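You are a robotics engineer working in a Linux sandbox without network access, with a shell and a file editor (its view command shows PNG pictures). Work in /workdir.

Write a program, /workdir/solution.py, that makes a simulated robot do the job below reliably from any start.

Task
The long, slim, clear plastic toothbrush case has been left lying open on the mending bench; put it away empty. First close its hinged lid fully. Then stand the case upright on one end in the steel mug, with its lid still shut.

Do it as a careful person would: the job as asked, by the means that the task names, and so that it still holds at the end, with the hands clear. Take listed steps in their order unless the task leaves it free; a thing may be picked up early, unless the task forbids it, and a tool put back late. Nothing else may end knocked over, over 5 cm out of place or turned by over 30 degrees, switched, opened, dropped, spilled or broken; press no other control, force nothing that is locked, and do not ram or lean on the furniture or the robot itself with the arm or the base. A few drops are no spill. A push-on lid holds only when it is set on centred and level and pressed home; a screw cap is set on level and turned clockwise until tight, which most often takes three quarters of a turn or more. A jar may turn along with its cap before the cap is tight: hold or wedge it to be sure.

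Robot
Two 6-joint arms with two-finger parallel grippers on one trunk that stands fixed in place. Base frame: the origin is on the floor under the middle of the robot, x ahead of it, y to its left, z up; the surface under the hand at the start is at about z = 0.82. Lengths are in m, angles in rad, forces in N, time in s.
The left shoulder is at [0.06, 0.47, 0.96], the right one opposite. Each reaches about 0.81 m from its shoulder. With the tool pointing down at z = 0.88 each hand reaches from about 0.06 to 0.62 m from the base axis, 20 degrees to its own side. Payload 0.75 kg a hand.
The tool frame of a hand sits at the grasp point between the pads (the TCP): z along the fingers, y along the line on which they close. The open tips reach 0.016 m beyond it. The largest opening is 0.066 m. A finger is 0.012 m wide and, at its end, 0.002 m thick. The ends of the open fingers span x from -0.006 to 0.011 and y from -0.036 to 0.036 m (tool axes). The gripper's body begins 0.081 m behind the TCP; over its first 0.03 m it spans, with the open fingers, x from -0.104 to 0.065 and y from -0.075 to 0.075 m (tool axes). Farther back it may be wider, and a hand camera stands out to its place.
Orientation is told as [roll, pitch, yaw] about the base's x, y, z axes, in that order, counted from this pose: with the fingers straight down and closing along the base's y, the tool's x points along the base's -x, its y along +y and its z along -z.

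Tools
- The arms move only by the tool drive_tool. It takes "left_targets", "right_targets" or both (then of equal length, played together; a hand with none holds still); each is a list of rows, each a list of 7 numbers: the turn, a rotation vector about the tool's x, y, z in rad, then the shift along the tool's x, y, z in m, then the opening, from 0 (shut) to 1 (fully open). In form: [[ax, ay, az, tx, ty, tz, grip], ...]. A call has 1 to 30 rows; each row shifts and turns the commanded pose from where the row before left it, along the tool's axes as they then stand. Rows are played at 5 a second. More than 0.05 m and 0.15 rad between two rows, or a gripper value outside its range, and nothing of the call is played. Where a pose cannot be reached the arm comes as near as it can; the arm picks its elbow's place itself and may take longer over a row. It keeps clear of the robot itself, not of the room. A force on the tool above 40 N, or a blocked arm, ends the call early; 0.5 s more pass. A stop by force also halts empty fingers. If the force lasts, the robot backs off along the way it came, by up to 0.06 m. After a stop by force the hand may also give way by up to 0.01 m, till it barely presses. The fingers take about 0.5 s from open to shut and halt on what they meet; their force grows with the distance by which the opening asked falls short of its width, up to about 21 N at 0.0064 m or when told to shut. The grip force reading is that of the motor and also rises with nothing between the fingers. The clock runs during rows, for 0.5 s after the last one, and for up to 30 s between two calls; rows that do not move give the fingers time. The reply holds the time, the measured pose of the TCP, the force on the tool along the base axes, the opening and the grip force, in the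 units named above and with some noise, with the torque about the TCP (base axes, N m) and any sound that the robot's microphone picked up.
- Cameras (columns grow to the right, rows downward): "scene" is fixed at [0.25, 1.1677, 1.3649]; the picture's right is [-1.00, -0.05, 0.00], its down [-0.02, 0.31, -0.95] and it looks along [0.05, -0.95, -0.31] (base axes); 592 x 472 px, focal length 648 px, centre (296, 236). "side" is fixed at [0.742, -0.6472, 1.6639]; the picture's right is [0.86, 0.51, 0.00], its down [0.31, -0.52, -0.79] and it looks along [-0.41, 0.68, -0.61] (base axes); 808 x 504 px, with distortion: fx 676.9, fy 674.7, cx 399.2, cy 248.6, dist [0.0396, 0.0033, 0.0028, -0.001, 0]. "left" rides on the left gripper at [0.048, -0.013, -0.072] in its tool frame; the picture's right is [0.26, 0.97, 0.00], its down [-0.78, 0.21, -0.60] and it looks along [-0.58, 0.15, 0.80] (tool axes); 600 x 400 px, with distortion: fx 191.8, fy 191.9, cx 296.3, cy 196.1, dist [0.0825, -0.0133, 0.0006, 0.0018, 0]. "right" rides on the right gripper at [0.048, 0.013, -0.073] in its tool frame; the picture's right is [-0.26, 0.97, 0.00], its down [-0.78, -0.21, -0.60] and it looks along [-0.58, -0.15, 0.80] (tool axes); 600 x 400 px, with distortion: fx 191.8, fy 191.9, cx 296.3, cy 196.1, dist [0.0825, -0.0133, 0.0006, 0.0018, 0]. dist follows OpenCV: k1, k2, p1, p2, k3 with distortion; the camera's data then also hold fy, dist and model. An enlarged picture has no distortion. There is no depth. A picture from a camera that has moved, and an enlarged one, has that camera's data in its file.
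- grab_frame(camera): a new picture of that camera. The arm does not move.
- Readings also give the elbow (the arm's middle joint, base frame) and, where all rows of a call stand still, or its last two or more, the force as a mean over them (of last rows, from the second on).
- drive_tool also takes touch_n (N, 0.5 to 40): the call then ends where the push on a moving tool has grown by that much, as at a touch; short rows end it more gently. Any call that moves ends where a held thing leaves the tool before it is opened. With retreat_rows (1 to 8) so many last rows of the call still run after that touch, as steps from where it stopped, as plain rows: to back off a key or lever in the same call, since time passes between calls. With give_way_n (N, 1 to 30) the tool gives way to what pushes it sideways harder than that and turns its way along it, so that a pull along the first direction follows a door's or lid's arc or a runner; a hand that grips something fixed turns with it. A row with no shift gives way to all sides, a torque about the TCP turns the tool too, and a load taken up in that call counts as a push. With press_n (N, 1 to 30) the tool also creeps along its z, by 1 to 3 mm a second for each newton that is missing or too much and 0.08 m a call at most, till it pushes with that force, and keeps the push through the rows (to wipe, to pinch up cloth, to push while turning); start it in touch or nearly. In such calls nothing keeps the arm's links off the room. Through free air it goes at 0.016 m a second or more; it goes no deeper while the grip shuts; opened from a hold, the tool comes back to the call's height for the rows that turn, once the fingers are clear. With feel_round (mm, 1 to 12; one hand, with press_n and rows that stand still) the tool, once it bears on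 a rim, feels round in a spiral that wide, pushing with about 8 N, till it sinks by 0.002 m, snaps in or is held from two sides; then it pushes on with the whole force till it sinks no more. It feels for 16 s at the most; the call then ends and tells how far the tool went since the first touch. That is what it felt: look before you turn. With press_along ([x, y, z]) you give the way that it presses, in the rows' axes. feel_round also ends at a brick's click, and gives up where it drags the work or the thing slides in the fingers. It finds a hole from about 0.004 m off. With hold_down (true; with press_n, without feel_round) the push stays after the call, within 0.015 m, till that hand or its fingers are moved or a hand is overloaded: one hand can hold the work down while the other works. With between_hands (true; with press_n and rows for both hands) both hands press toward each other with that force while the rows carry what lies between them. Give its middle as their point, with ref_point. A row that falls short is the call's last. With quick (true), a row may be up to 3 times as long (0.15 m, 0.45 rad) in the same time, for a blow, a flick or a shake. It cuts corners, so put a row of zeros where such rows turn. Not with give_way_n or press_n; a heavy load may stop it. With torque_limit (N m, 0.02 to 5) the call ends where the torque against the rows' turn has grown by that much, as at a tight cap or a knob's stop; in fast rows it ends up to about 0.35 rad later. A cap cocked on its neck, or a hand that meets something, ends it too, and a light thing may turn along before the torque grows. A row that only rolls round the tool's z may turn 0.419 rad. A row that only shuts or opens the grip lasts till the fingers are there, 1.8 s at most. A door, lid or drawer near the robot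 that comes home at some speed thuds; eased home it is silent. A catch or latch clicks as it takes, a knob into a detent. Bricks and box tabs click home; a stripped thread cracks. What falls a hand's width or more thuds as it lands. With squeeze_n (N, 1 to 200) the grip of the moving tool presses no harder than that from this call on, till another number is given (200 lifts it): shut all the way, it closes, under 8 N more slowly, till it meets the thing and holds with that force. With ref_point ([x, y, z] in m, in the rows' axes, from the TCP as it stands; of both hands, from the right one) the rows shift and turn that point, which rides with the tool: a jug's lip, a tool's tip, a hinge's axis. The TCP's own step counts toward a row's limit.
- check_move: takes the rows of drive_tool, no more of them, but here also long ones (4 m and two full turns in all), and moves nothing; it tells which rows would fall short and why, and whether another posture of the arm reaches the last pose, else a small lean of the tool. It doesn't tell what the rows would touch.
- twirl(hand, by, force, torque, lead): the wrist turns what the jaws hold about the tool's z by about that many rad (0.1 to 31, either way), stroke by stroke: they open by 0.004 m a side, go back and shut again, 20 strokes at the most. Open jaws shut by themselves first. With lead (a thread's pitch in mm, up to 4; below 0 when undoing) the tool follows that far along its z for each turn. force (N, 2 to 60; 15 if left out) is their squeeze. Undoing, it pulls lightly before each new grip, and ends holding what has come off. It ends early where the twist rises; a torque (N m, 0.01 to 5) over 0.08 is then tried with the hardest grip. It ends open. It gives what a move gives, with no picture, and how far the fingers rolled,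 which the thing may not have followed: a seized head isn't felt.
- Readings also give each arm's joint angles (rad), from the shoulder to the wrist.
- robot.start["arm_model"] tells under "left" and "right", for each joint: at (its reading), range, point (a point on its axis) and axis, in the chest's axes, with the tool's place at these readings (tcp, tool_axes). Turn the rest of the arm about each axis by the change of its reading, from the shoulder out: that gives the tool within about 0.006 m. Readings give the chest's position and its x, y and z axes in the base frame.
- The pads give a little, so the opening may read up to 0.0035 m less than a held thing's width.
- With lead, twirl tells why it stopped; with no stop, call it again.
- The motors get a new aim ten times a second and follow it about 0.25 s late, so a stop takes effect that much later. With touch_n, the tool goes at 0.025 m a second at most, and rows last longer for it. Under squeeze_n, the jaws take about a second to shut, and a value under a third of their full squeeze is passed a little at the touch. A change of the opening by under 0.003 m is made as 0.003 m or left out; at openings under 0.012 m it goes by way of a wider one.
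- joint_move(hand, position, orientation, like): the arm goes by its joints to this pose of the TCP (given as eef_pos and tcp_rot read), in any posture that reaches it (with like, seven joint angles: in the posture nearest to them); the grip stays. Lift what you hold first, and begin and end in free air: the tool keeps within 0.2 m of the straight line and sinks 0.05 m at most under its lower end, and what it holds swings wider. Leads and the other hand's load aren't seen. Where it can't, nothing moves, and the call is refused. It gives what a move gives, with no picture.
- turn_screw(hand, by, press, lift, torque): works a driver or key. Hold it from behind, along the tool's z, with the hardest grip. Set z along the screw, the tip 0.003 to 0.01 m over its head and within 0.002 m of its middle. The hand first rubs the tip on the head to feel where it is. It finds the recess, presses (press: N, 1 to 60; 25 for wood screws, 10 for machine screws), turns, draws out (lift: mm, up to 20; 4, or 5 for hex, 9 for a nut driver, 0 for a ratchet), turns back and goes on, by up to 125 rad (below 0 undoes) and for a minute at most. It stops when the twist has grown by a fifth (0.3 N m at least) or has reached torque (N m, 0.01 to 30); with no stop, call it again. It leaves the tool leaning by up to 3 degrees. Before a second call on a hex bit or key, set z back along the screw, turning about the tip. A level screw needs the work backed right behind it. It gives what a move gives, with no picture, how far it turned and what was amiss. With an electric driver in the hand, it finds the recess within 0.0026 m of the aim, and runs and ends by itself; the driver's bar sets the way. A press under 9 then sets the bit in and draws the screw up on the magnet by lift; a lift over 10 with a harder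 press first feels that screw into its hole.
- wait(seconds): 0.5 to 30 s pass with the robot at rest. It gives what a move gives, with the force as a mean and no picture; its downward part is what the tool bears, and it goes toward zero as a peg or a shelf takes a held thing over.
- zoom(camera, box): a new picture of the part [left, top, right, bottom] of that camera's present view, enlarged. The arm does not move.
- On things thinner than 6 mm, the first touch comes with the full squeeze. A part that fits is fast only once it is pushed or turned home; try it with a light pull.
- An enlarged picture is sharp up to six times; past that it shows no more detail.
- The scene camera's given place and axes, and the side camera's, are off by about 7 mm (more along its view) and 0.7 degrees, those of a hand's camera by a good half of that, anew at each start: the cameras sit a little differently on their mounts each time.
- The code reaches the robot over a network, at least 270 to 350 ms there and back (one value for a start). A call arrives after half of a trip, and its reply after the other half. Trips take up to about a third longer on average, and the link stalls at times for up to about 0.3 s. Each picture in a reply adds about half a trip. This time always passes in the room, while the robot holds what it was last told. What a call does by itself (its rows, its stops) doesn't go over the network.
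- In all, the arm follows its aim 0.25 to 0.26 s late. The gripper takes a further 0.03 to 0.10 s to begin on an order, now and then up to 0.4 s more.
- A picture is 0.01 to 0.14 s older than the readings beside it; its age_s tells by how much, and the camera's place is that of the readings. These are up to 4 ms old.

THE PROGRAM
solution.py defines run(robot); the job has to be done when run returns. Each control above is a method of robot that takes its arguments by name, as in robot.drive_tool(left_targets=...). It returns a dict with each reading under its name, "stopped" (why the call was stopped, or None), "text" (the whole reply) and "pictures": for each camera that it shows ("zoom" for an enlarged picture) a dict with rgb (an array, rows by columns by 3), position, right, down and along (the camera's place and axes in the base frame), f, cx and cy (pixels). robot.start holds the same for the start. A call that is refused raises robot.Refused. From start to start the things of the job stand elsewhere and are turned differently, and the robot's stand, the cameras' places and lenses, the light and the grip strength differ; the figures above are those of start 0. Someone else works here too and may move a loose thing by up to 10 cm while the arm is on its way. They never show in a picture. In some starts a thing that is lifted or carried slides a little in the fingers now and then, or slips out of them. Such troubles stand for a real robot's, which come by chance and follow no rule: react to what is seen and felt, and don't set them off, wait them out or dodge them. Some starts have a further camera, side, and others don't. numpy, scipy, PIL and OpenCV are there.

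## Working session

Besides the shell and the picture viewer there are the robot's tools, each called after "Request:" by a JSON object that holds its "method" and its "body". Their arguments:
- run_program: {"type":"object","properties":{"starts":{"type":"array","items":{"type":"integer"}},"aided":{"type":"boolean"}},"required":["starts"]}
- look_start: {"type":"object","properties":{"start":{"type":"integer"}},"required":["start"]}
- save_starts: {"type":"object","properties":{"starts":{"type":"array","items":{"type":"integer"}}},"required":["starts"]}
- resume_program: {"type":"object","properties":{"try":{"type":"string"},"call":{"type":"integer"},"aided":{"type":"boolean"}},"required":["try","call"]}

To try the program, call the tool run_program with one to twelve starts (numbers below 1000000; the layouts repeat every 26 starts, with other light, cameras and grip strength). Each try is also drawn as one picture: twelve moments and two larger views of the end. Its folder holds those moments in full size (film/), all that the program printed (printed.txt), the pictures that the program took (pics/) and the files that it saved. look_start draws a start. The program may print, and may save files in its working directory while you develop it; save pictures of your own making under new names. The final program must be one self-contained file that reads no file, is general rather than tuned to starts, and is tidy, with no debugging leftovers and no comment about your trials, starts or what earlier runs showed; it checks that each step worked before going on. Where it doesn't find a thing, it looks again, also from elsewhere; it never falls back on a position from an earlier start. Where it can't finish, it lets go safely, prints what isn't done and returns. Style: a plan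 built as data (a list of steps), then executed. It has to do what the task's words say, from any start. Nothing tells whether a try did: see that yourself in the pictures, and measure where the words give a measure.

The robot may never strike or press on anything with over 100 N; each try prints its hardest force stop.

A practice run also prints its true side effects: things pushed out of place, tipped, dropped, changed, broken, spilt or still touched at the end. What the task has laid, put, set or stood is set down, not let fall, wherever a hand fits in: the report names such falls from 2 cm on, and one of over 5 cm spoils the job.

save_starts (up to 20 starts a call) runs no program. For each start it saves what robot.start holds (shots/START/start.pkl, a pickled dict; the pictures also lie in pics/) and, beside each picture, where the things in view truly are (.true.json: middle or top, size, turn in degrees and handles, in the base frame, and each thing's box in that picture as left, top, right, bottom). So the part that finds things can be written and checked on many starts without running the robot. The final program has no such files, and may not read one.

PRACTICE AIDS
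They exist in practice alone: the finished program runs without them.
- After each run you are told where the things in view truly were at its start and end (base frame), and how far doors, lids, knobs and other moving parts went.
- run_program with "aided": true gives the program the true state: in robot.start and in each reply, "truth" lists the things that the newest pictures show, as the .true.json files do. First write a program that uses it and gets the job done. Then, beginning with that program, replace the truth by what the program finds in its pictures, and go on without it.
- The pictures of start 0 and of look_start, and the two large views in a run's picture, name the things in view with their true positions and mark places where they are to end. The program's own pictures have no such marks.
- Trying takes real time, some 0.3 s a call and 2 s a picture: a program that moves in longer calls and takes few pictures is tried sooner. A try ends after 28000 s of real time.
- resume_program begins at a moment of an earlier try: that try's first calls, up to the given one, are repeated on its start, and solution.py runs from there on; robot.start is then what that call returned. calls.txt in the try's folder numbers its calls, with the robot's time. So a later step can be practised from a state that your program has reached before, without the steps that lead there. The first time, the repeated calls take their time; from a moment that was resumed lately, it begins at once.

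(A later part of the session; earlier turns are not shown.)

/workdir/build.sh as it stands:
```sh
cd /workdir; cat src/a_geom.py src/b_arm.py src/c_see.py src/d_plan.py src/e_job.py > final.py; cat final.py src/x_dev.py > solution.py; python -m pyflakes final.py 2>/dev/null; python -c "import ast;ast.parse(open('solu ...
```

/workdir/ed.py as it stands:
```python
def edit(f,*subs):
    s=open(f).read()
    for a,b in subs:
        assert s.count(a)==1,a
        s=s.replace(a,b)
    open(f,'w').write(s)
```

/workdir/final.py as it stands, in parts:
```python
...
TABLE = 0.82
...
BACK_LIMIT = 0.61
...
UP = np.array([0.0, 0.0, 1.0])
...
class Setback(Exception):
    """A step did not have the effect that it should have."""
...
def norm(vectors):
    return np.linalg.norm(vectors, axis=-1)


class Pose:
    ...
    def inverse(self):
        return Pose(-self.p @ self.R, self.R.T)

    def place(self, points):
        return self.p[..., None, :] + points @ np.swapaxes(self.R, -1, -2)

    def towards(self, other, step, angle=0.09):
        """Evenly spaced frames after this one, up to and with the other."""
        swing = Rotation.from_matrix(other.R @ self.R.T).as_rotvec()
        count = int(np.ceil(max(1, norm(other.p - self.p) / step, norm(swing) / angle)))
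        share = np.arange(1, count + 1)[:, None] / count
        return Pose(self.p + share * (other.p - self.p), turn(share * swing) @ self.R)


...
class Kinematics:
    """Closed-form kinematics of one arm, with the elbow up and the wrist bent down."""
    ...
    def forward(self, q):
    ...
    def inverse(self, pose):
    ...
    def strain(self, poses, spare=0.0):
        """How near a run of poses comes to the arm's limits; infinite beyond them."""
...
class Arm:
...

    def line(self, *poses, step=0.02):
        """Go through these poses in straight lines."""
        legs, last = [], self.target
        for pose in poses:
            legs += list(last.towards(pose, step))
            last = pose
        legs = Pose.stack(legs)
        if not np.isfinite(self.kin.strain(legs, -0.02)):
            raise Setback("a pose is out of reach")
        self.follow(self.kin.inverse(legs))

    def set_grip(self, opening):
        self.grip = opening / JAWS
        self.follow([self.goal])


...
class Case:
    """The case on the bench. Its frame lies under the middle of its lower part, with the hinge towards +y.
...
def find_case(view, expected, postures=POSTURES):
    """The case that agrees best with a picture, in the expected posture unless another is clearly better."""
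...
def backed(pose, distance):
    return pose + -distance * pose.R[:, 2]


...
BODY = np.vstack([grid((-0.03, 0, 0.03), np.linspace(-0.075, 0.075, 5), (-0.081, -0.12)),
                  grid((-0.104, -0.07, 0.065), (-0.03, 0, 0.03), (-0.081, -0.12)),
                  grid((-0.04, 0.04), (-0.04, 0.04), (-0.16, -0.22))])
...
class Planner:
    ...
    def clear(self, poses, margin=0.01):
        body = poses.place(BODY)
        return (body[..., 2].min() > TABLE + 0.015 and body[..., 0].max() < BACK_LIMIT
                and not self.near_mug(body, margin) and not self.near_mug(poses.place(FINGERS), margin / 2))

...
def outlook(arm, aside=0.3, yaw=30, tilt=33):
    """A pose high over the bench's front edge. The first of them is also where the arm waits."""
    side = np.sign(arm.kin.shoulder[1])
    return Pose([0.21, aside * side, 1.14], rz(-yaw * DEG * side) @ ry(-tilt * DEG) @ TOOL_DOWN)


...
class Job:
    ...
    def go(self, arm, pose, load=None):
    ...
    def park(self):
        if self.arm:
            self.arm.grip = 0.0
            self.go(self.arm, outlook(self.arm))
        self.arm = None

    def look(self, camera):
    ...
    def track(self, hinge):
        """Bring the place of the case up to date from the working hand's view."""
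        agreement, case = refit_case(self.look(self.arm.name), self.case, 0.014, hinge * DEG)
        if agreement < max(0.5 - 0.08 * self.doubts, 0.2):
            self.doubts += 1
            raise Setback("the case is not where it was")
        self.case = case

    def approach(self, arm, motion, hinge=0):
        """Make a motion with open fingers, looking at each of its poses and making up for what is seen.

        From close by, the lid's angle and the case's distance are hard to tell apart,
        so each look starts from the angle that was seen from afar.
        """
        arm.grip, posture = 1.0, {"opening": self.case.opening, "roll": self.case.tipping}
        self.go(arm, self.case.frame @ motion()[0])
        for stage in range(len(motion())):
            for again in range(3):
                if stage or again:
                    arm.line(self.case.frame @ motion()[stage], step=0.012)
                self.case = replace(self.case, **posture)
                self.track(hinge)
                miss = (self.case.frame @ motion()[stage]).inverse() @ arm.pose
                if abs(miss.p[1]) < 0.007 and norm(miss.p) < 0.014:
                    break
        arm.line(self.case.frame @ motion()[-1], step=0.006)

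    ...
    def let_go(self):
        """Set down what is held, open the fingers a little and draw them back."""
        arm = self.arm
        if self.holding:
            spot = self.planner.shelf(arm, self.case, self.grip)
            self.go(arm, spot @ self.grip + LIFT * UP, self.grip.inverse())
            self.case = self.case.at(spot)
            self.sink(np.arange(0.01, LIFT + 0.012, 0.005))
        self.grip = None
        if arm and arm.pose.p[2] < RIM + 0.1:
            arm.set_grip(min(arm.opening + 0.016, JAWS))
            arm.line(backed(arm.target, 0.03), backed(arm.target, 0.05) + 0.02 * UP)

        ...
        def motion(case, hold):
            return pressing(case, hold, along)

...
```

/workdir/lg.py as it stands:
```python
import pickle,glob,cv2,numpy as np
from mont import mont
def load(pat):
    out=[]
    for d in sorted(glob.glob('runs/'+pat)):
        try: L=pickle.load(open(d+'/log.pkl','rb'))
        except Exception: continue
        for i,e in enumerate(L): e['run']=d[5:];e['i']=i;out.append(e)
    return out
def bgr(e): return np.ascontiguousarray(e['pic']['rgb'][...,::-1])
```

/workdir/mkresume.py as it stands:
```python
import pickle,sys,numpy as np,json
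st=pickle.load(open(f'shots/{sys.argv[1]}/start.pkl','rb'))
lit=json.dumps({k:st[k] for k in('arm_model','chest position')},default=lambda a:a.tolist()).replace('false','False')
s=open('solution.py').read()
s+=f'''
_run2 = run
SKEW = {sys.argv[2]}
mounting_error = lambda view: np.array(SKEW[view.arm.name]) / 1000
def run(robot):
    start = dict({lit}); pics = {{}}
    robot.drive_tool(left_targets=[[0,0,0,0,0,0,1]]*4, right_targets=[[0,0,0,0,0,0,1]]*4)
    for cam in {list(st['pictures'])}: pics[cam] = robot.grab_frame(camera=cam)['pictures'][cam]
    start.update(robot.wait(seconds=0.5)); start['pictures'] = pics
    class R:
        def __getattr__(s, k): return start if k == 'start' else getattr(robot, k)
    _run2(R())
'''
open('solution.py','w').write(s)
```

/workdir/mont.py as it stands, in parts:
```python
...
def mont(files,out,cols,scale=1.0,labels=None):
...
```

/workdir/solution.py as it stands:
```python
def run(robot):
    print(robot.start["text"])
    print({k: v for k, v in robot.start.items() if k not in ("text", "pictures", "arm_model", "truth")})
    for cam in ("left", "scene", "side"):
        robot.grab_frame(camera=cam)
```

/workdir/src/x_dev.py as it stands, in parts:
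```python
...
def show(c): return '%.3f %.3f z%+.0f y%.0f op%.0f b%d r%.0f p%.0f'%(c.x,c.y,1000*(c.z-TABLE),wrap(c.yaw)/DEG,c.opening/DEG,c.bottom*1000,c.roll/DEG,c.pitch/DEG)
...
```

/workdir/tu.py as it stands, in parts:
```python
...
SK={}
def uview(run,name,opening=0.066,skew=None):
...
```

View /workdir/v/a.png

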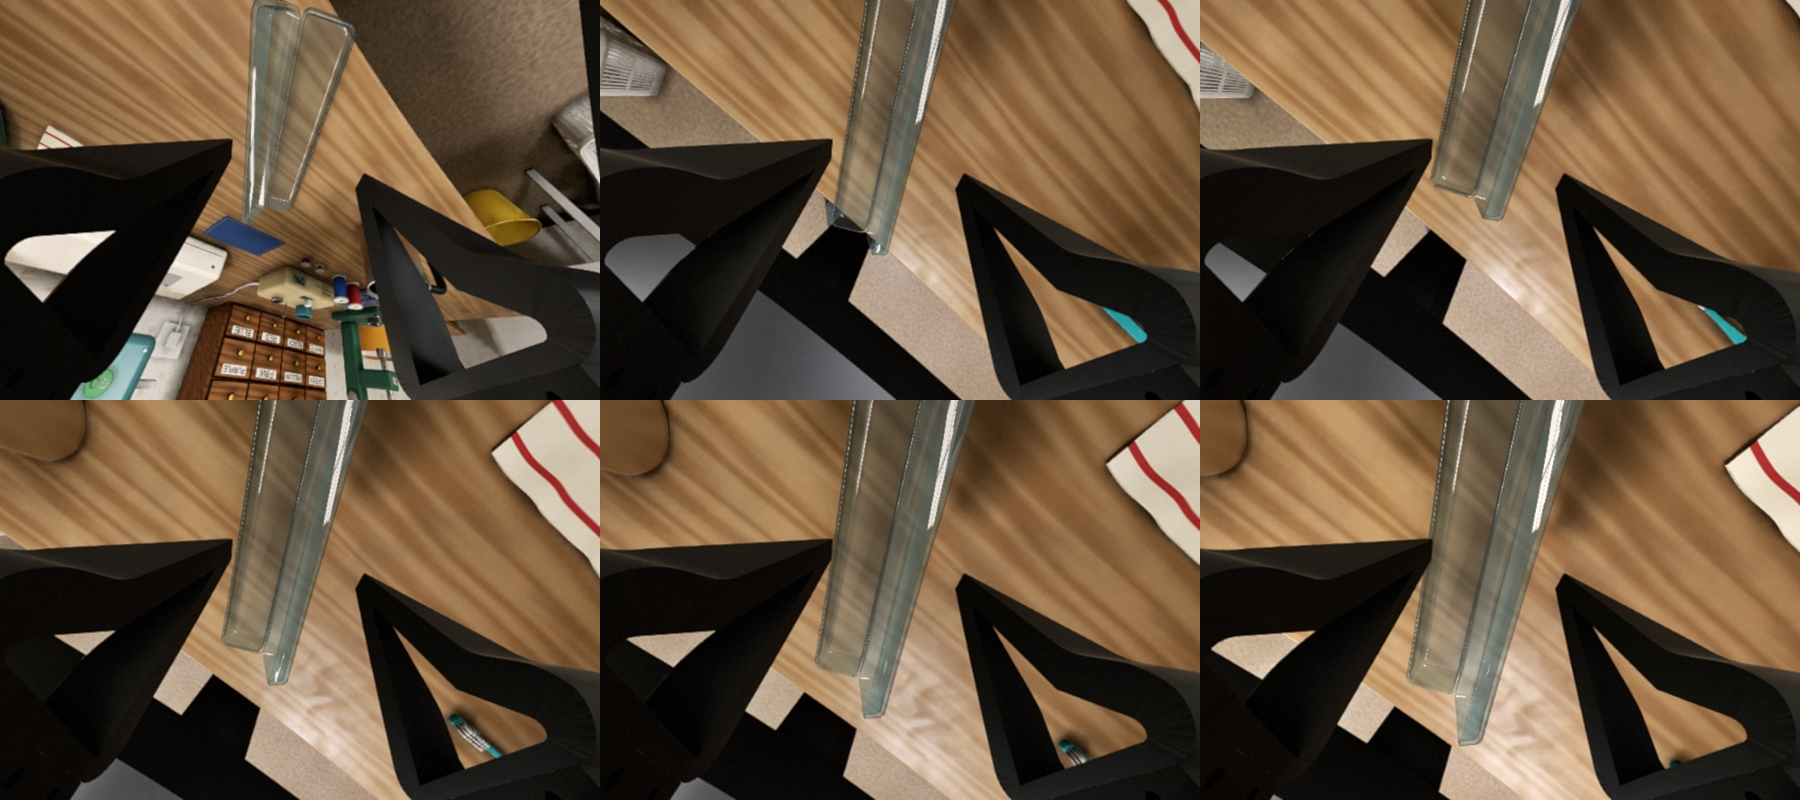

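```bash
cd /workdir && cp final.py solution.py && cat > t16.py <<'E'
from tv import *
st=pickle.load(open('shots/4591/start.pkl','rb'))
k=Kinematics(st['arm_model']['left'],np.array(st['chest position']))
q=np.array([0.749,0.298,2.066,-1.553,0.094,-0.286]); p=k.forward(q)
for name,t in (('back',backed(p,0.03)),('back5',backed(p,0.05)+0.02*UP),('up',p+0.05*UP)):
    legs=p.towards(t,0.02); print(name,k.strain(legs,-0.02),k.inverse(legs).round(2).tolist())
E
python t16.py; for r in 030_start5116 030_start5431; do ls runs/$r/pics | grep png | tr '\n' ' '; echo; done; cat tv.py | head -40
```

```text
000_left.png 000_right.png 000_scene.png 000_side.png 002_left.png 003_right.png 009_scene.png 010_right.png 011_left.png 012_side.png 015_right.png 018_right.png 020_right.png 022_right.png 025_right.png 039_right.png 043_left.png 045_left.png 054_left.png 057_left.png 059_left.png 068_left.png 070_left.png 072_left.png 075_left.png 081_right.png 085_left.png 087_left.png 090_left.png 092_left.png 098_right.png 102_left.png 104_left.png 106_left.png 109_left.png 115_right.png 119_left.png 121_left.png 123_left.png 126_left.png 130_left.png 131_scene.png 132_right.png 133_left.png 134_side.png 136_zoom.png 138_zoom.png 141_zoom.png 143_zoom.png 154_zoom.png 164_left.png 168_scene.png 169_right.png 170_left.png 171_side.png 
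000_left.png 000_right.png 000_scene.png 000_side.png 002_left.png 003_right.png 009_scene.png 010_right.png 011_left.png 012_side.png 015_right.png 018_right.png 020_right.png 022_right.png 025_right.png 039_right.png 042_right.png 051_right.png 053_right.png 056_right.png 067_left.png 070_left.png 072_left.png 074_left.png 077_left.png 083_right.png 087_left.png 089_left.png 092_left.png 094_left.png 100_right.png 104_left.png 106_left.png 109_left.png 111_left.png 115_left.png 116_scene.png 117_right.png 118_left.png 119_side.png 121_zoom.png 124_zoom.png 126_zoom.png 128_zoom.png 139_zoom.png 150_left.png 153_scene.png 154_right.png 155_left.png 156_side.png 
from lg import *
import time,sys,os
exec(''.join(open('src/'+f).read() for f in('a_geom.py','c_see.py')))
if os.environ.get('VAR'): exec(open('var/%s.py'%os.environ['VAR']).read())
np.set_printoptions(precision=3,suppress=True,linewidth=200)
wrap = lambda a: (a + np.pi) % (2 * np.pi) - np.pi
class A:
    def __init__(s,e):
        r,h=e['reading'],e['cam']; s.opening=r[h+'_grip_width']; s.skew=e.get('skew',np.zeros(3))
        s.pose=Pose(r[h+'_eef_pos'],Rotation.from_euler('xyz',r[h+'_tcp_rot']).as_matrix()@TOOL_DOWN)
def view(e):
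    v=View(e['pic'],A(e) if e['cam'] in('left','right') else None,not e.get('zoom')); p=e['pic']; im=bgr(e)
    if p.get('dist') is not None:
        im=cv2.undistort(im,np.array([[p['f'],0,p['cx']],[0,p['fy'],p['cy']],[0,0,1]]),np.array(p['dist']),None,np.array([[p['f'],0,p['cx']],[0,p['f'],p['cy']],[0,0,1]]))
    v.im=im; return v
def maps(v):
    im=v.im.copy().astype(float); im[...,0]+=120*v.clear; im[...,1]+=40*v.wood; im[~v.seen]=im[~v.seen]*0.8+[0,0,50]
    return np.clip(im,0,255).astype(np.uint8)
def draw(v,frames,shapes,im,k=1):
    part,pts,n=silhouette(v,frames,shapes)
    if not len(part): return
    px=v.project(Pose.stack(frames)[part].place(pts[:,None])[:,0]); off,hit=nearest_steps(v,px,n,2)
    for p,h in zip(px,hit): cv2.circle(im,tuple(int(x) for x in np.clip(((p+.5)*k-.5)*8,-1e5,1e5)),8,(0,int(255*min(1,2*h)),int(255*min(1,2-2*h))),-1,cv2.LINE_AA,3)
def dcase(v,c,im=None):
    if im is None: im=v.im.copy();im[~v.seen]=im[~v.seen]*0.8+[0,0,50]
    draw(v,c.parts(),[rounded_box(c.bottom),rounded_box(c.flap)],im); return im
def tcase(e):
    c=e['T']['toothbrush travel case'];return Case(*c['centre'][:2],c['yaw']*DEG,e['T']['travel case lid']['now']*DEG)
def tmug(e):
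    m=e['T']['steel mug']; return np.array(m['centre'][:2])+0.023*rz(m['yaw']*DEG)[:2,0]
def show(c): return '%.3f %.3f z%+.0f y%.0f op%.0f b%d r%.0f p%.0f'%(c.x,c.y,1000*(c.z-TABLE),wrap(c.yaw)/DEG,c.opening/DEG,c.bottom*1000,c.roll/DEG,c.pitch/DEG)
def shots(starts):
    import json
    for s in starts:
        st=pickle.load(open(f'shots/{s}/start.pkl','rb')); T={}
        for f in glob.glob(f'shots/{s}/pics/*.true.json'):
            for t in json.load(open(f))['things']: T[t['name']]=t
        for cam,p in st['pictures'].items(): yield dict(run='shot_%d'%s,tag='start',cam=cam,pic=p,T=T,reading=st)Traceback (most recent call last):
  File "/workdir/t16.py", line 5, in <module>
    for name,t in (('back',backed(p,0.03)),('back5',backed(p,0.05)+0.02*UP),('up',p+0.05*UP)):
                           ^^^^^^
NameError: name 'backed' is not defined
```

```bash
cd /workdir && sed -i 's/^from tv import \*/from tv import *\nfrom final import backed/' t16.py && python t16.py; cat > up.py <<'E'
from tu import *
run=sys.argv[1]; names=sys.argv[2].split(',')
ims=[]
for n in names:
    f=glob.glob(f'runs/{run}/pics/{int(n):03d}_*.png')[0]; ims.append(cv2.resize(cv2.imread(f),(600,400)))
mont(ims,'v/a.png',4,0.75,names)
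E
python up.py 030_start5116 81,85,87,90,92,98,102,104,106,109,115,119,121,123,126,130
```

```text
back inf [[0.75, 0.25, 2.1, -1.38, 0.1, -0.46], [0.76, 0.19, 2.13, -1.2, 0.11, -0.63]]
back5 1.48360630211416 [[0.75, 0.24, 2.09, -1.25, 0.1, -0.58], [0.76, 0.19, 2.11, -0.99, 0.12, -0.84], [0.76, 0.13, 2.13, -0.79, 0.14, -1.04], [0.76, 0.08, 2.15, -0.65, 0.17, -1.19]]
up 1.444889542980295 [[0.75, 0.26, 2.05, -1.06, 0.11, -0.79], [0.75, 0.22, 2.04, -0.73, 0.14, -1.11], [0.75, 0.19, 2.02, -0.54, 0.18, -1.31]]
```

View /workdir/v/a.png

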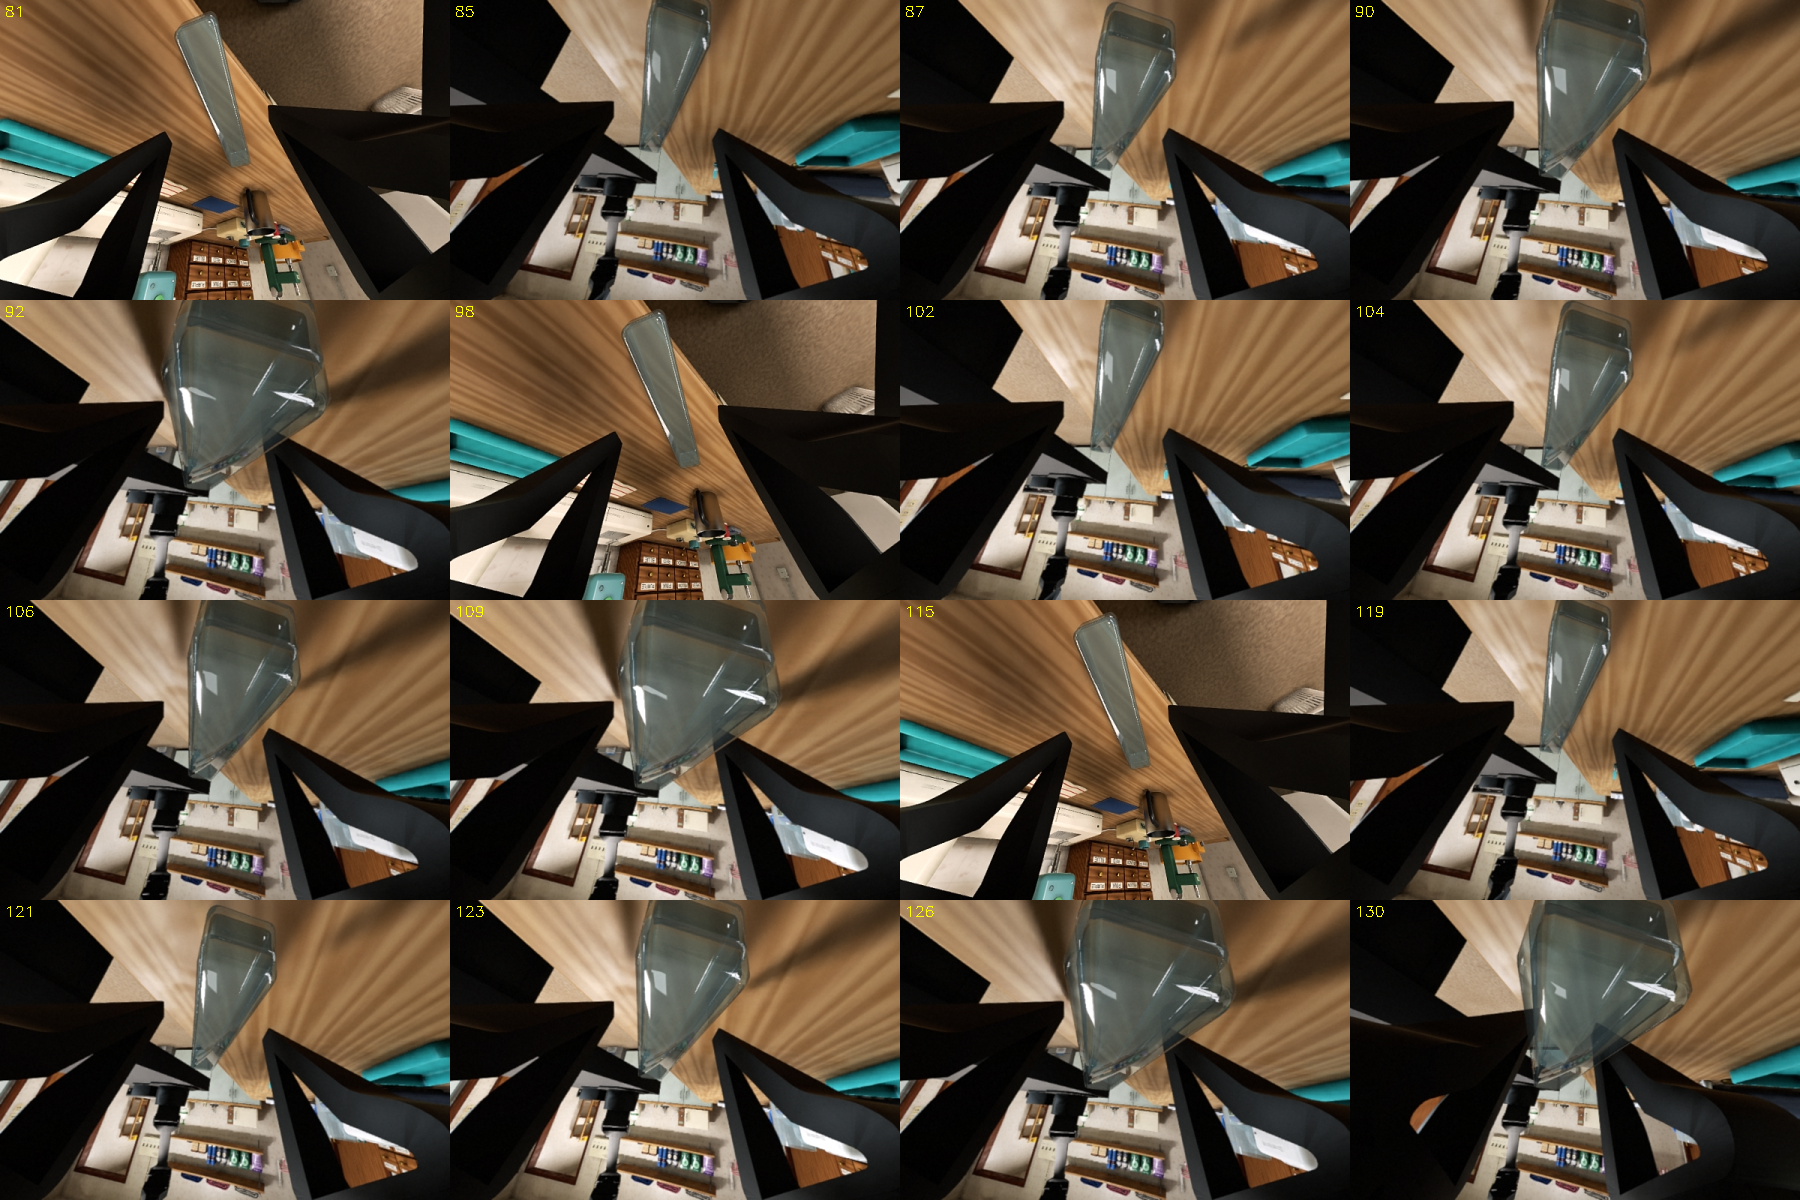

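```bash
cd /workdir && cat > t17.py <<'E'
import glob,re,numpy as np
rows=[]
for f in sorted(glob.glob('runs/0*/trace.txt')):
    if int(f[5:8])<15: continue
    step=None; last=None; plan=None; T=None; T0=None
    for l in open(f):
        m=re.search(r'\| \[(-?\d+) (-?\d+) (-?\d+)\]',l)
        if m: T=np.array([int(m[1]),int(m[2])])
        if re.match(r'^[A-Z]+$',l.strip()): step=l.strip(); plan=last; T0=T; closed=False
        m=re.search(r'(find_case|track) (-?\d\.\d+) (-?\d\.\d+) (-?\d\.\d+)',l)
        if re.search(r'w 0\.0[0-4]|w 0\.0 ',l) and step in('FOLD','SWEEP','PRESS','TAKE','RELAY') and 'seen' in dir() and seen==(f,step): closed=True
        if m:
            p=np.array([float(m[3]),float(m[4])])*1000
            if m[1]=='track' and plan is not None and not closed and float(m[2])>0.5 and T0 is not None:
                seen=(f,step); rows.append((f[5:18],step,np.linalg.norm(p-plan),np.linalg.norm(T-T0)))
            if float(m[2])>0.45: last=p
for s in('FOLD','SWEEP','PRESS','TAKE','RELAY'):
    d=np.array([r[2] for r in rows if r[1]==s and r[3]<3]); print(s,len(d),np.percentile(d,[50,90,97,100]).round(0), 'moved', sorted({(r[0],int(r[3])) for r in rows if r[1]==s and r[3]>=10}))
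E
python t17.py; cat > t18.py <<'E'
from tu import *
run='029_start4591'
for n in ('039_scene','040_right','041_left','042_side','045_left','049_right','053_left','057_right','061_right','063_right','066_right','069_right'):
    v=uview(run,n,0.0 if int(n[:3])<60 else 0.066); a,c=find_case(v,Case(0.44,0.15,-2.7,WIDE) if int(n[:3])<60 else last); print(n,'%.2f'%a,show(c))
    if a>0.4 or 'last' not in dir(): last=c
E
python t18.py
```

```text
FOLD 164 [ 4. 13. 20. 35.] moved [('015_start19/t', 31), ('015_start21/t', 53), ('017_start30/t', 53), ('022_start1994', 92)]
SWEEP 42 [ 4. 17. 19. 21.] moved [('026_start2729', 16), ('026_start2729', 24), ('026_start2729', 37)]
PRESS 68 [ 3. 10. 14. 18.] moved [('026_start2729', 29), ('026_start2729', 35), ('026_start2729', 37), ('026_start2729', 46), ('026_start2729', 62), ('026_start2729', 103), ('026_start2729', 139), ('026_start2729', 165)]
TAKE 194 [ 6. 17. 23. 29.] moved []
RELAY 21 [ 2. 15. 22. 23.] moved []
039_scene -0.68 0.644 0.203 z+11 y-42 op138 b22 r-0 p0
040_right 0.33 0.274 0.217 z-26 y-92 op95 b22 r0 p-1
041_left 0.16 0.471 0.179 z+4 y32 op100 b22 r0 p-0
042_side 0.33 0.561 -0.422 z-3 y-83 op95 b22 r-0 p-1
045_left -0.40 0.634 0.680 z+22 y-150 op119 b22 r-1 p-1
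049_right 0.00 0.408 0.218 z+0 y-155 op110 b22 r0 p0
053_left 0.46 0.418 0.164 z-1 y-173 op102 b22 r-0 p0
057_right 0.69 0.599 -0.413 z+9 y-89 op113 b22 r-0 p0
061_right 0.40 0.587 -0.448 z-15 y-88 op98 b22 r-0 p2
063_right 0.49 0.581 -0.446 z-12 y-89 op96 b22 r-0 p1
066_right 0.48 0.608 -0.444 z-15 y-87 op109 b22 r0 p1
069_right 0.23 0.599 -0.439 z-13 y-82 op133 b22 r0 p2
```

```bash
cd /workdir && ls runs/029_start4486/pics | grep png | tr '\n' ' ' | cut -c1-1200; echo; awk '$2>170 && $2<260' runs/029_start4486/calls.txt | tr '\n' ';'
```

```text
000_left.png 000_right.png 000_scene.png 000_side.png 002_left.png 003_right.png 009_scene.png 010_right.png 011_left.png 012_side.png 015_right.png 018_right.png 020_right.png 022_right.png 025_right.png 034_right.png 036_right.png 045_right.png 048_right.png 050_right.png 058_right.png 060_right.png 062_right.png 065_right.png 070_right.png 084_right.png 087_right.png 089_right.png 091_right.png 093_right.png 098_right.png 111_right.png 114_right.png 116_right.png 118_right.png 120_right.png 125_right.png 126_scene.png 127_right.png 128_left.png 129_side.png 131_zoom.png 135_right.png 138_scene.png 139_right.png 140_left.png 141_side.png 142_scene.png 143_right.png 144_left.png 145_side.png 148_left.png 150_left.png 154_right.png 160_left.png 162_left.png 165_left.png 169_left.png 172_left.png 174_left.png 179_left.png 181_left.png 183_left.png 188_left.png 190_left.png 193_left.png 197_left.png 202_left.png 204_left.png 206_left.png 211_left.png 213_left.png 218_left.png 220_left.png 222_left.png 227_left.png 229_left.png 233_left.png 236_left.png 238_left.png 242_left.png 247_left.png 249_left.png 251_left.png 256_left.png 258_left.png 262_left.png 267_left.png 269_left.png 271

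105 170.1 s grab_frame;106 170.6 s grab_frame;107 171.1 s grab_frame;108 171.5 s grab_frame;109 179.0 s drive_tool;110 179.3 s zoom;111 180.8 s drive_tool;112 181.8 s joint_move;113 182.1 s grab_frame;114 189.2 s drive_tool;115 189.5 s grab_frame;116 190.0 s grab_frame;117 190.5 s grab_frame;118 190.9 s grab_frame;119 191.9 s grab_frame;120 192.4 s grab_frame;121 192.9 s grab_frame;122 193.4 s grab_frame;123 221.6 s drive_tool;124 221.9 s grab_frame;125 229.3 s drive_tool;126 229.6 s grab_frame;127 239.7 s drive_tool;128 244.1 s drive_tool;129 244.4 s grab_frame;130 248.3 s drive_tool;131 250.0 s drive_tool;132 254.0 s drive_tool;133 258.2 s drive_tool;134 258.5 s grab_frame;
```

```bash
cd /workdir && python up.py 029_start4486 65,70,93,98,120,125,131,135,142,143,144,145,148,150,154,160
```

```text
(no output)
```

View /workdir/v/a.png

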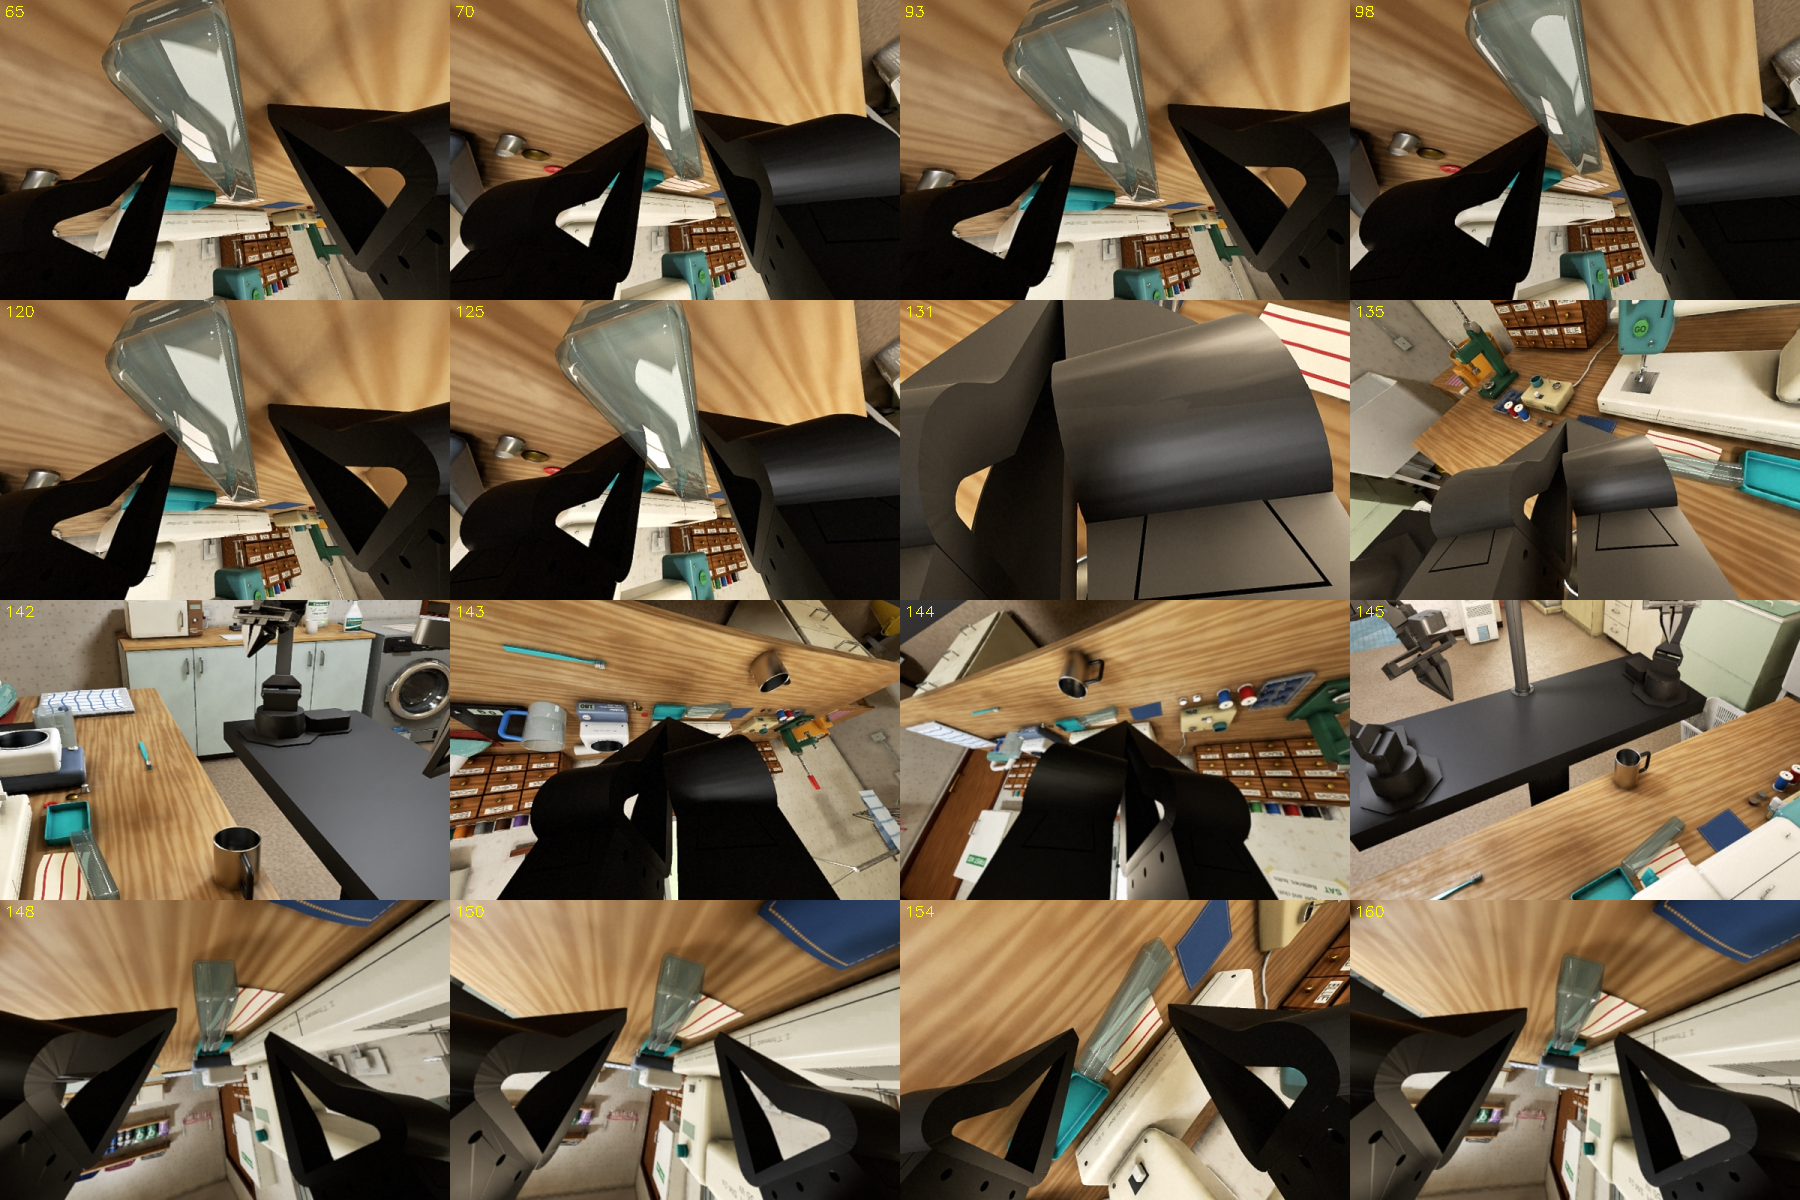

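```bash
cd /workdir && python - <<'E'
from ed import edit
edit('src/b_arm.py',("""    def line(self, *poses, step=0.02):
        \"\"\"Go through these poses in straight lines.\"\"\"
""","""    def line(self, *poses, step=0.02, spare=-0.02):
        \"\"\"Go through these poses in straight lines.\"\"\"
"""),("self.kin.strain(legs, -0.02)","self.kin.strain(legs, spare)"))
edit('src/d_plan.py',("""        body = poses.place(BODY)
        return (body[..., 2].min() > TABLE + 0.015 and body[..., 0].max() < BACK_LIMIT
""","""        body = poses.place(BODY)
        return (body[..., 2].min() > TABLE + 0.015 and body[..., 0].max() < BACK_LIMIT + 0.04 * (1 - self.caution)
"""))
edit('src/e_job.py',("""            self.arm.grip = 0.0
            self.go(self.arm, outlook(self.arm))
""","""            self.go(self.arm, outlook(self.arm))
            self.arm.set_grip(0)
"""),("""        self.go(arm, self.case.frame @ motion()[0])
        for stage""","""        planned = self.case.middle
        self.go(arm, self.case.frame @ motion()[0])
        for stage"""),("""                self.track(hinge)
                miss""","""                self.track(hinge)
                if norm(self.case.middle - planned) > 0.025 + 0.01 * self.doubts:
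                    self.doubts += 1
                    raise Setback("the case has been moved")
                miss"""),("backed(arm.target, 0.05) + 0.02 * UP)","backed(arm.target, 0.05) + 0.02 * UP, spare=-0.04)"))
E
sh build.sh; awk 'length>120' final.py; cat tplan.py | head -40
```

```text
import json,glob,pickle,time,sys
exec(open('final.py').read())
np.set_printoptions(precision=3,suppress=True)
def truth(s):
    T={}
    for f in glob.glob(f'shots/{s}/pics/*.true.json'):
        for t in json.load(open(f))['things']: T[t['name']]=t
    return T
class Rb: pass
seed=int(sys.argv[1]); rng=np.random.default_rng(seed)
H=lambda a,h:'%s p%d f%d s%.2f '%(a.name[0],round(h.pitch/DEG),h.flip>0,h.shift)
for s in range(26):
    T=truth(s);r=Rb();r.start=pickle.load(open(f'shots/{s}/start.pkl','rb'))
    arms=[Arm(r,h) for h in('left','right')];P=Planner(arms)
    c,m=T['toothbrush travel case'],T['steel mug']
    P.rim=rim0=np.r_[np.array(m['centre'][:2])+0.023*rz(m['yaw']*DEG)[:2,0],RIM]
    b=T.get('toothbrush',{'centre':[.42,-.3]})['centre']; P.bench=Rb(); P.bench.edge=0.33 if seed%2 else 0.31; P.bench.littered=lambda X:((abs(X[:,0]-b[0])<0.025)&(abs(X[:,1]-b[1])<0.11)).mean()
    P.bench.bare=lambda X:((X[:,0]>0.29)&(X[:,0]<0.55)&~((abs(X[:,0]-b[0])<0.035)&(abs(X[:,1]-b[1])<0.11))).mean()
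    case0=c0=Case(*c['centre'][:2],c['yaw']*DEG,110*DEG)
    while seed>1:
        d=rng.uniform(0,6.28); k=rng.uniform(0.03,0.1)*np.array([np.cos(d),np.sin(d),0])
        if rng.random()<0.7: case0=replace(c0,x=c0.x+k[0],y=c0.y+k[1],yaw=c0.yaw+rng.uniform(-.2,.2)); P.rim=rim0
        else: case0=c0; P.rim=rim0+k
        X=case0.frame.place(OUTLINE*[1,1.5,1])
        if X[:,0].min()>0.29 and X[:,0].max()<0.57 and norm(X[:,:2]-P.rim[:2]).min()>0.055 and 0.335<P.rim[0]<0.54: break
    t=time.time()
    for it in range(6):
      case=case0; o='%d case %.2f %.2f %d mug %s '%(s,case.x,case.y,case.yaw/DEG,P.rim[:2])
      for a in arms: a.goal=a.kin.inverse(outlook(a))
      try:
        va,vp=P.view(case.frame.p+[0,0,0.02],case.yaw); P.route(va,vp); va.goal=va.kin.inverse(vp)
        arm,hold,spot=P.closing(case); P.route(arm,case.frame@pinching(case,hold)[0])
        o+='close '+H(arm,hold)
        if spot: 
            case=case.at(spot);o+='-> %.2f %.2f %d '%(case.x,case.y,case.yaw/DEG)
        case=replace(case.shifted(0,-LEAD),opening=55*DEG); arm.goal=arm.kin.inverse(case.frame@leaving(case,hold)[1])
        cheapest(P.holds(case,sweeping,.004),'sweep')
        case=replace(case.shifted(0,-0.006),opening=8*DEG)
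        o+='press '+H(*cheapest(P.holds(case,lambda c,h:pressing(c,h,.026),.004),'press'))
        tk=P.takers()
```

```bash
cd /workdir && cat > t19.py <<'E'
from tu import *
for run in ('029_start4486','029_start4591'):
    uview(run,'011_left');uview(run,'010_right')
    print(run,{c:(SK[run,c]*1000).round(1).tolist() for c in('left','right')})
E
python t19.py; cat >> mkresume.py <<'E'
if len(sys.argv)>3:
    open('solution.py','a').write('''
_init = Job.__init__
def init(s, robot):
    _init(s, robot); s.arms[0].clicked = True; s.case = replace(POSTURES[2], x=0.42, y=-0.13, yaw=0.9); s.regrips = 2
Job.__init__ = init
''')
E
```

```text
029_start4486 {'left': [2.9, -1.7, -3.8], 'right': [0.8, 0.3, -2.4]}
029_start4591 {'left': [-0.8, -0.8, 0.8], 'right': [1.5, -1.2, -3.8]}
```

```bash
cd /workdir && sh build.sh && python mkresume.py 4486 "{'left':[2.9,-1.7,-3.8],'right':[0.8,0.3,-2.4]}" latched
```

```text
(no output)
```

Request:
{"method": "resume_program", "body": {"try": "029_start4486", "call": 114, "aided": true}}

```text
start 4486: the program ran to its end; ended at 332 s after 79 calls; force stops 0; side effects: none; picture: runs/033_start4486/film.png
truly, at the start (base frame, m): travel case lid middle [0.378, -0.117, 0.856], turned to 110.0 degrees (shut 0.0, open 110.0); toothbrush travel case middle [0.404, -0.137, 0.831], turned 51.0 degrees; steel mug middle [0.348, 0.123, 0.864], turned -93.0 degrees; toothbrush middle [0.42, -0.437, 0.828], turned 90.0 degrees; thimble middle [0.563, -0.27, 0.831], turned 90.0 degrees; stitch length dial middle [0.684, -0.125, 1.053], turned to 60.0 degrees (shut 0.0, open 180.0); brass button middle [0.59, -0.25, 0.824], turned 90.0 degrees; ultrasonic start button middle [0.582, -0.42, 0.873], slid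 to -0.0 (shut 0.0, open 0.003); notions tray middle [0.595, -0.13, 0.83], turned -90.0 degrees; coat button middle [0.63, -0.225, 0.822], turned 90.0 degrees; sewing machine power switch middle [0.687, -0.118, 0.92], slid to 0.0 (shut 0.0, open 0.014); thread tension dial middle [0.689, 0.155, 1.058], turned to 90.0 degrees (shut 0.0, open 180.0); ultrasonic bath middle [0.655, -0.37, 0.878], turned -90.0 degrees; striped hem sample middle [0.603, 0.027, 0.821], its own corners [[0.57, 0.097, 0.822], [0.561, -0.032, 0.822], [0.634, -0.043, 0.821], [0.643, 0.087, 0.821]], 100% lying open; sewing start button middle [0.697, 0.148, 1.01], slid to -0.0 (shut 0.0, open 0.003); sewing hand wheel middle [0.765, -0.199, 1.035], turned to -0.0 degrees (shut 0.0, open 360.0)
truly, at the end (base frame, m): travel case lid middle [0.349, 0.118, 0.921], turned to 0.0 degrees (shut 0.0, open 110.0); toothbrush travel case middle [0.348, 0.097, 0.921], turned 86.0 degrees; steel mug middle [0.348, 0.123, 0.864], turned -94.0 degrees; toothbrush middle [0.42, -0.437, 0.828], turned 90.0 degrees
truly, parts that move: travel case lid turns from 0 (shut) to 110 (open) degrees: 110 at the start, -0 to 110 on the way, 0 at the end; stitch length dial turns from 0 (shut) to 180 (open) degrees: 60 at the start, 60 to 60 on the way, 60 at the end; ultrasonic start button slides from 0 (shut) to 3 (open) mm: -0 at the start, -0 to -0 on the way, -0 at the end; sewing machine power switch slides from 0 (shut) to 14 (open) mm: 0 at the start, 0 to 0 on the way, 0 at the end; thread tension dial turns from 0 (shut) to 180 (open) degrees: 90 at the start, 90 to 90 on the way, 90 at the end; sewing start button slides from 0 (shut) to 3 (open) mm: -0 at the start, -0 to -0 on the way, -0 at the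 end; sewing hand wheel turns from 0 (shut) to 360 (open) degrees: -0 at the start, -0 to -0 on the way, -0 at the end; needle bar slides from 0 (shut) to 10 (open) mm: 0 at the start, 0 to 0 on the way, 0 at the end
relay: the case cannot be brought within reach of the mug
Done: the case is shut and stands in the mug.
```

```bash
cd /workdir && cut -c1-200 runs/033_start4486/trace.txt | sed -n 6,75p
```

```text
   202.6 l 1 [210 300 1139] lag [0 -0 -0] F [-2 -2 -1] w 0.0 | [563 35 839] y100.0 t92 lid 0.0 mug [347 100] 
SURVEY
 #5 find_case 0.76 0.547 0.060 z+23 y99 op0 b22 r4 p0 3.0s
 #5 find_case 0.28 0.252 0.257 z+2 y88 op0 b22 r-0 p-0 3.8s
 #5 find_case 0.73 0.589 0.025 z+3 y108 op0 b22 r-1 p0 3.6s
 #5 find_case 0.86 0.552 0.036 z-10 y100 op0 b22 r4 p1 3.0s
 #5 consensus 1.85 0.561 0.041 z-10 y100 op0 b22 r4 p1 0.0s
 #5 find_mug 2.00 [0.351 0.095 0.908] 0.1s
 #5 best_posture 0.562 0.041 z+0 y100 op0 b22 r0 p0 10.9s
LOCATE
   233.1 l 16 [526 120 921] lag [-0 1 1] F [-16 10 -0] w 0.066 | [563 35 839] y100.0 t92 lid 0.0 mug [347 100] 
 #6 find_case 0.72 0.566 0.028 z+4 y105 op0 b22 r-5 p2 5.6s
RELAY
SETBACK the case cannot be brought within reach of the mug
   240.2 l 1 [529 119 921] lag [3 1 1] F [-12 7 0] w 0.066 | [563 35 839] y100.0 t92 lid 0.0 mug [347 100] 
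   241.8 l 4 [512 140 979] lag [1 3 -5] F [0 -1 -8] w 0.066 | [563 35 839] y100.0 t92 lid 0.0 mug [347 100] 
LOCATE
   243.9 l 6 [543 110 925] lag [-1 2 2] F [-22 12 -4] w 0.066 | [563 35 839] y100.0 t92 lid 0.0 mug [347 100] 
 #7 find_case 0.70 0.563 0.027 z+6 y106 op0 b22 r-1 p2 6.0s
   252.4 l 5 [541 105 924] lag [1 -1 2] F [-19 12 -2] w 0.066 | [563 35 839] y100.0 t92 lid 0.0 mug [347 100] 
 #8 find_case 0.68 0.562 0.027 z+5 y106 op0 b22 r-1 p2 5.8s
   261.4 l 9 [486 62 916] lag [-1 0 -6] F [16 -16 -2] w 0.066 | [563 35 839] y100.0 t92 lid 0.0 mug [347 100] 
 #9 find_case 0.86 0.565 0.034 z-2 y107 op0 b22 r-0 p2 3.2s
RELAY
TAKE
   267.8 l 9 [545 104 905] lag [1 0 1] F [-20 11 -1] w 0.066 | [563 35 839] y100.0 t92 lid 0.0 mug [347 100] 
 #10 track 0.67 0.561 0.027 z+3 y-74 op0 b22 r-1 p-0
   270.0 l 3 [548 82 883] lag [2 -1 2] F [-21 14 -2] w 0.066 | [563 35 839] y100.0 t92 lid 0.0 mug [347 100] 
 #11 track 0.64 0.558 0.028 z+3 y-74 op0 b22 r-3 p0
   272.0 l 2 [546 74 866] lag [1 -1 3] F [-14 10 2] w 0.066 | [563 35 839] y100.0 t92 lid 0.0 mug [347 100] 
 #12 track 0.55 0.559 0.029 z+4 y-74 op0 b22 r-1 p-0
   274.0 l 2 [550 67 847] lag [1 2 0] F [-20 14 2] w 0.066 | [563 35 839] y100.0 t92 lid 0.0 mug [347 100] 
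 #13 track 0.51 0.558 0.029 z+8 y-77 op0 b22 r2 p-3
   276.1 l 1 [550 66 852] lag [0 0 2] F [-8 4 3] w 0.066 | [563 35 839] y100.0 t92 lid 0.0 mug [347 100] 
   277.8 l 1 [550 66 852] lag [1 0 1] F [-13 9 3] w 0.0347 | [563 35 839] y100.0 t92 lid -0.0 mug [347 100] 
   279.4 l 4 [550 68 883] lag [1 2 -8] F [0 -0 -9] w 0.0347 | [563 36 870] y101.0 t91 lid -0.0 mug [347 100] 
 #14 fit_held 0.38 end moved [-4 4 -11] 1.0s
RECHECK
 #18 find_mug 1.25 [0.348 0.104 0.908] 0.1s
 #18 fit_rim 0.82 [0.343 0.103 0.9  ] 0.1s
 #18 mouth_tint -2 0.1s
 #18 fit_rim 0.57 [0.35  0.079 0.892] 0.1s
 #18 mouth_tint -3 0.1s
 #18 fit_rim 0.00 [0.308 0.064 0.908] 0.1s
 #18 mouth_tint nan 0.1s
 #18 fit_rim 0.73 [0.337 0.107 0.892] 0.1s
 #18 mouth_tint -6 0.1s
ERECT
   289.0 l 24 [417 100 1077] lag [-1 -2 0] F [-6 14 -3] w 0.0347 | [433 99 1042] y-120.0 t87 lid -0.0 mug [347 100] 
 #19 fit_held 0.95 end moved [9 7 -5] 1.0s
AIM
   291.9 l 3 [354 132 1081] lag [-0 -2 -5] F [7 -14 0] w 0.0347 | [369 134 1046] y-85.0 t84 lid -0.0 mug [347 100] 
 #20 fit_rim 0.70 [0.341 0.077 0.904] 0.1s
   294.5 l 6 [330 78 1071] lag [-1 1 -1] F [-2 15 -4] w 0.0347 | [345 79 1036] y-86.0 t85 lid -0.0 mug [347 100] 
 #21 fit_rim 0.58 [0.339 0.08  0.904] 0.1s
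   296.3 l 2 [328 80 1057] lag [-1 0 -2] F [0 -2 6] w 0.0347 | [343 82 1023] y-87.0 t85 lid -0.0 mug [347 100] 
 #22 fit_rim 0.62 [0.339 0.081 0.904] 0.1s
LOWER
   297.9 l 1 [328 81 1053] lag [-1 -0 -2] F [-0 -3 6] w 0.0343 | [343 85 1014] y-90.0 t82 lid -0.0 mug [347 100] 
   299.3 l 3 [328 81 1043] lag [-1 -0 -1] F [-0 -2 5] w 0.0343 | [343 84 1004] y-90.0 t82 lid -0.0 mug [347 100] 
   300.3 l 1 [328 81 1037] lag [-1 -0 -1] F [1 -2 5] w 0.0343 | [343 84 998] y-90.0 t82 lid -0.0 mug [347 100] 
   301.5 l 2 [328 81 1030] lag [-1 -0 -1] F [0 -1 6] w 0.0343 | [343 84 992] y-91.0 t82 lid -0.0 mug [347 100] 
   302.7 l 2 [327 82 1025] lag [-2 0 -1] F [-0 -1 6] w 0.0343 | [343 85 987] y-91.0 t82 lid -0.0 mug [347 100] 
   303.9 l 2 [327 81 1017] lag [-2 -0 -1] F [-0 -2 6] w 0.0343 | [343 84 979] y-91.0 t82 lid -0.0 mug [347 100] 
   305.1 l 2 [327 80 1007] lag [-2 -1 -1] F [-0 -2 6] w 0.0343 | [343 83 969] y-92.0 t82 lid -0.0 mug [347 100] 
   306.4 l 2 [327 81 997] lag [-2 -0 -0] F [-0 -2 6] w 0.0343 | [343 84 960] y-92.0 t82 lid -0.0 mug [347 100] 
   307.6 l 2 [327 82 990] lag [-2 0 -0] F [-1 -2 6] w 0.0343 | [343 84 952] y-93.0 t82 lid -0.0 mug [347 100] 
 #23 fit_rim 0.58 [0.338 0.088 0.904] 0.1s
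   309.6 l 3 [326 95 979] lag [-1 -0 -4] F [2 -16 -5] w 0.0343 | [343 95 942] y-113.0 t86 lid -0.0 mug [346 100] 
   310.8 l 2 [326 95 974] lag [-1 -0 -1] F [-1 -2 6] w 0.0343 | [343 94 937] y-118.0 t87 lid -0.0 mug [346 100] 
```

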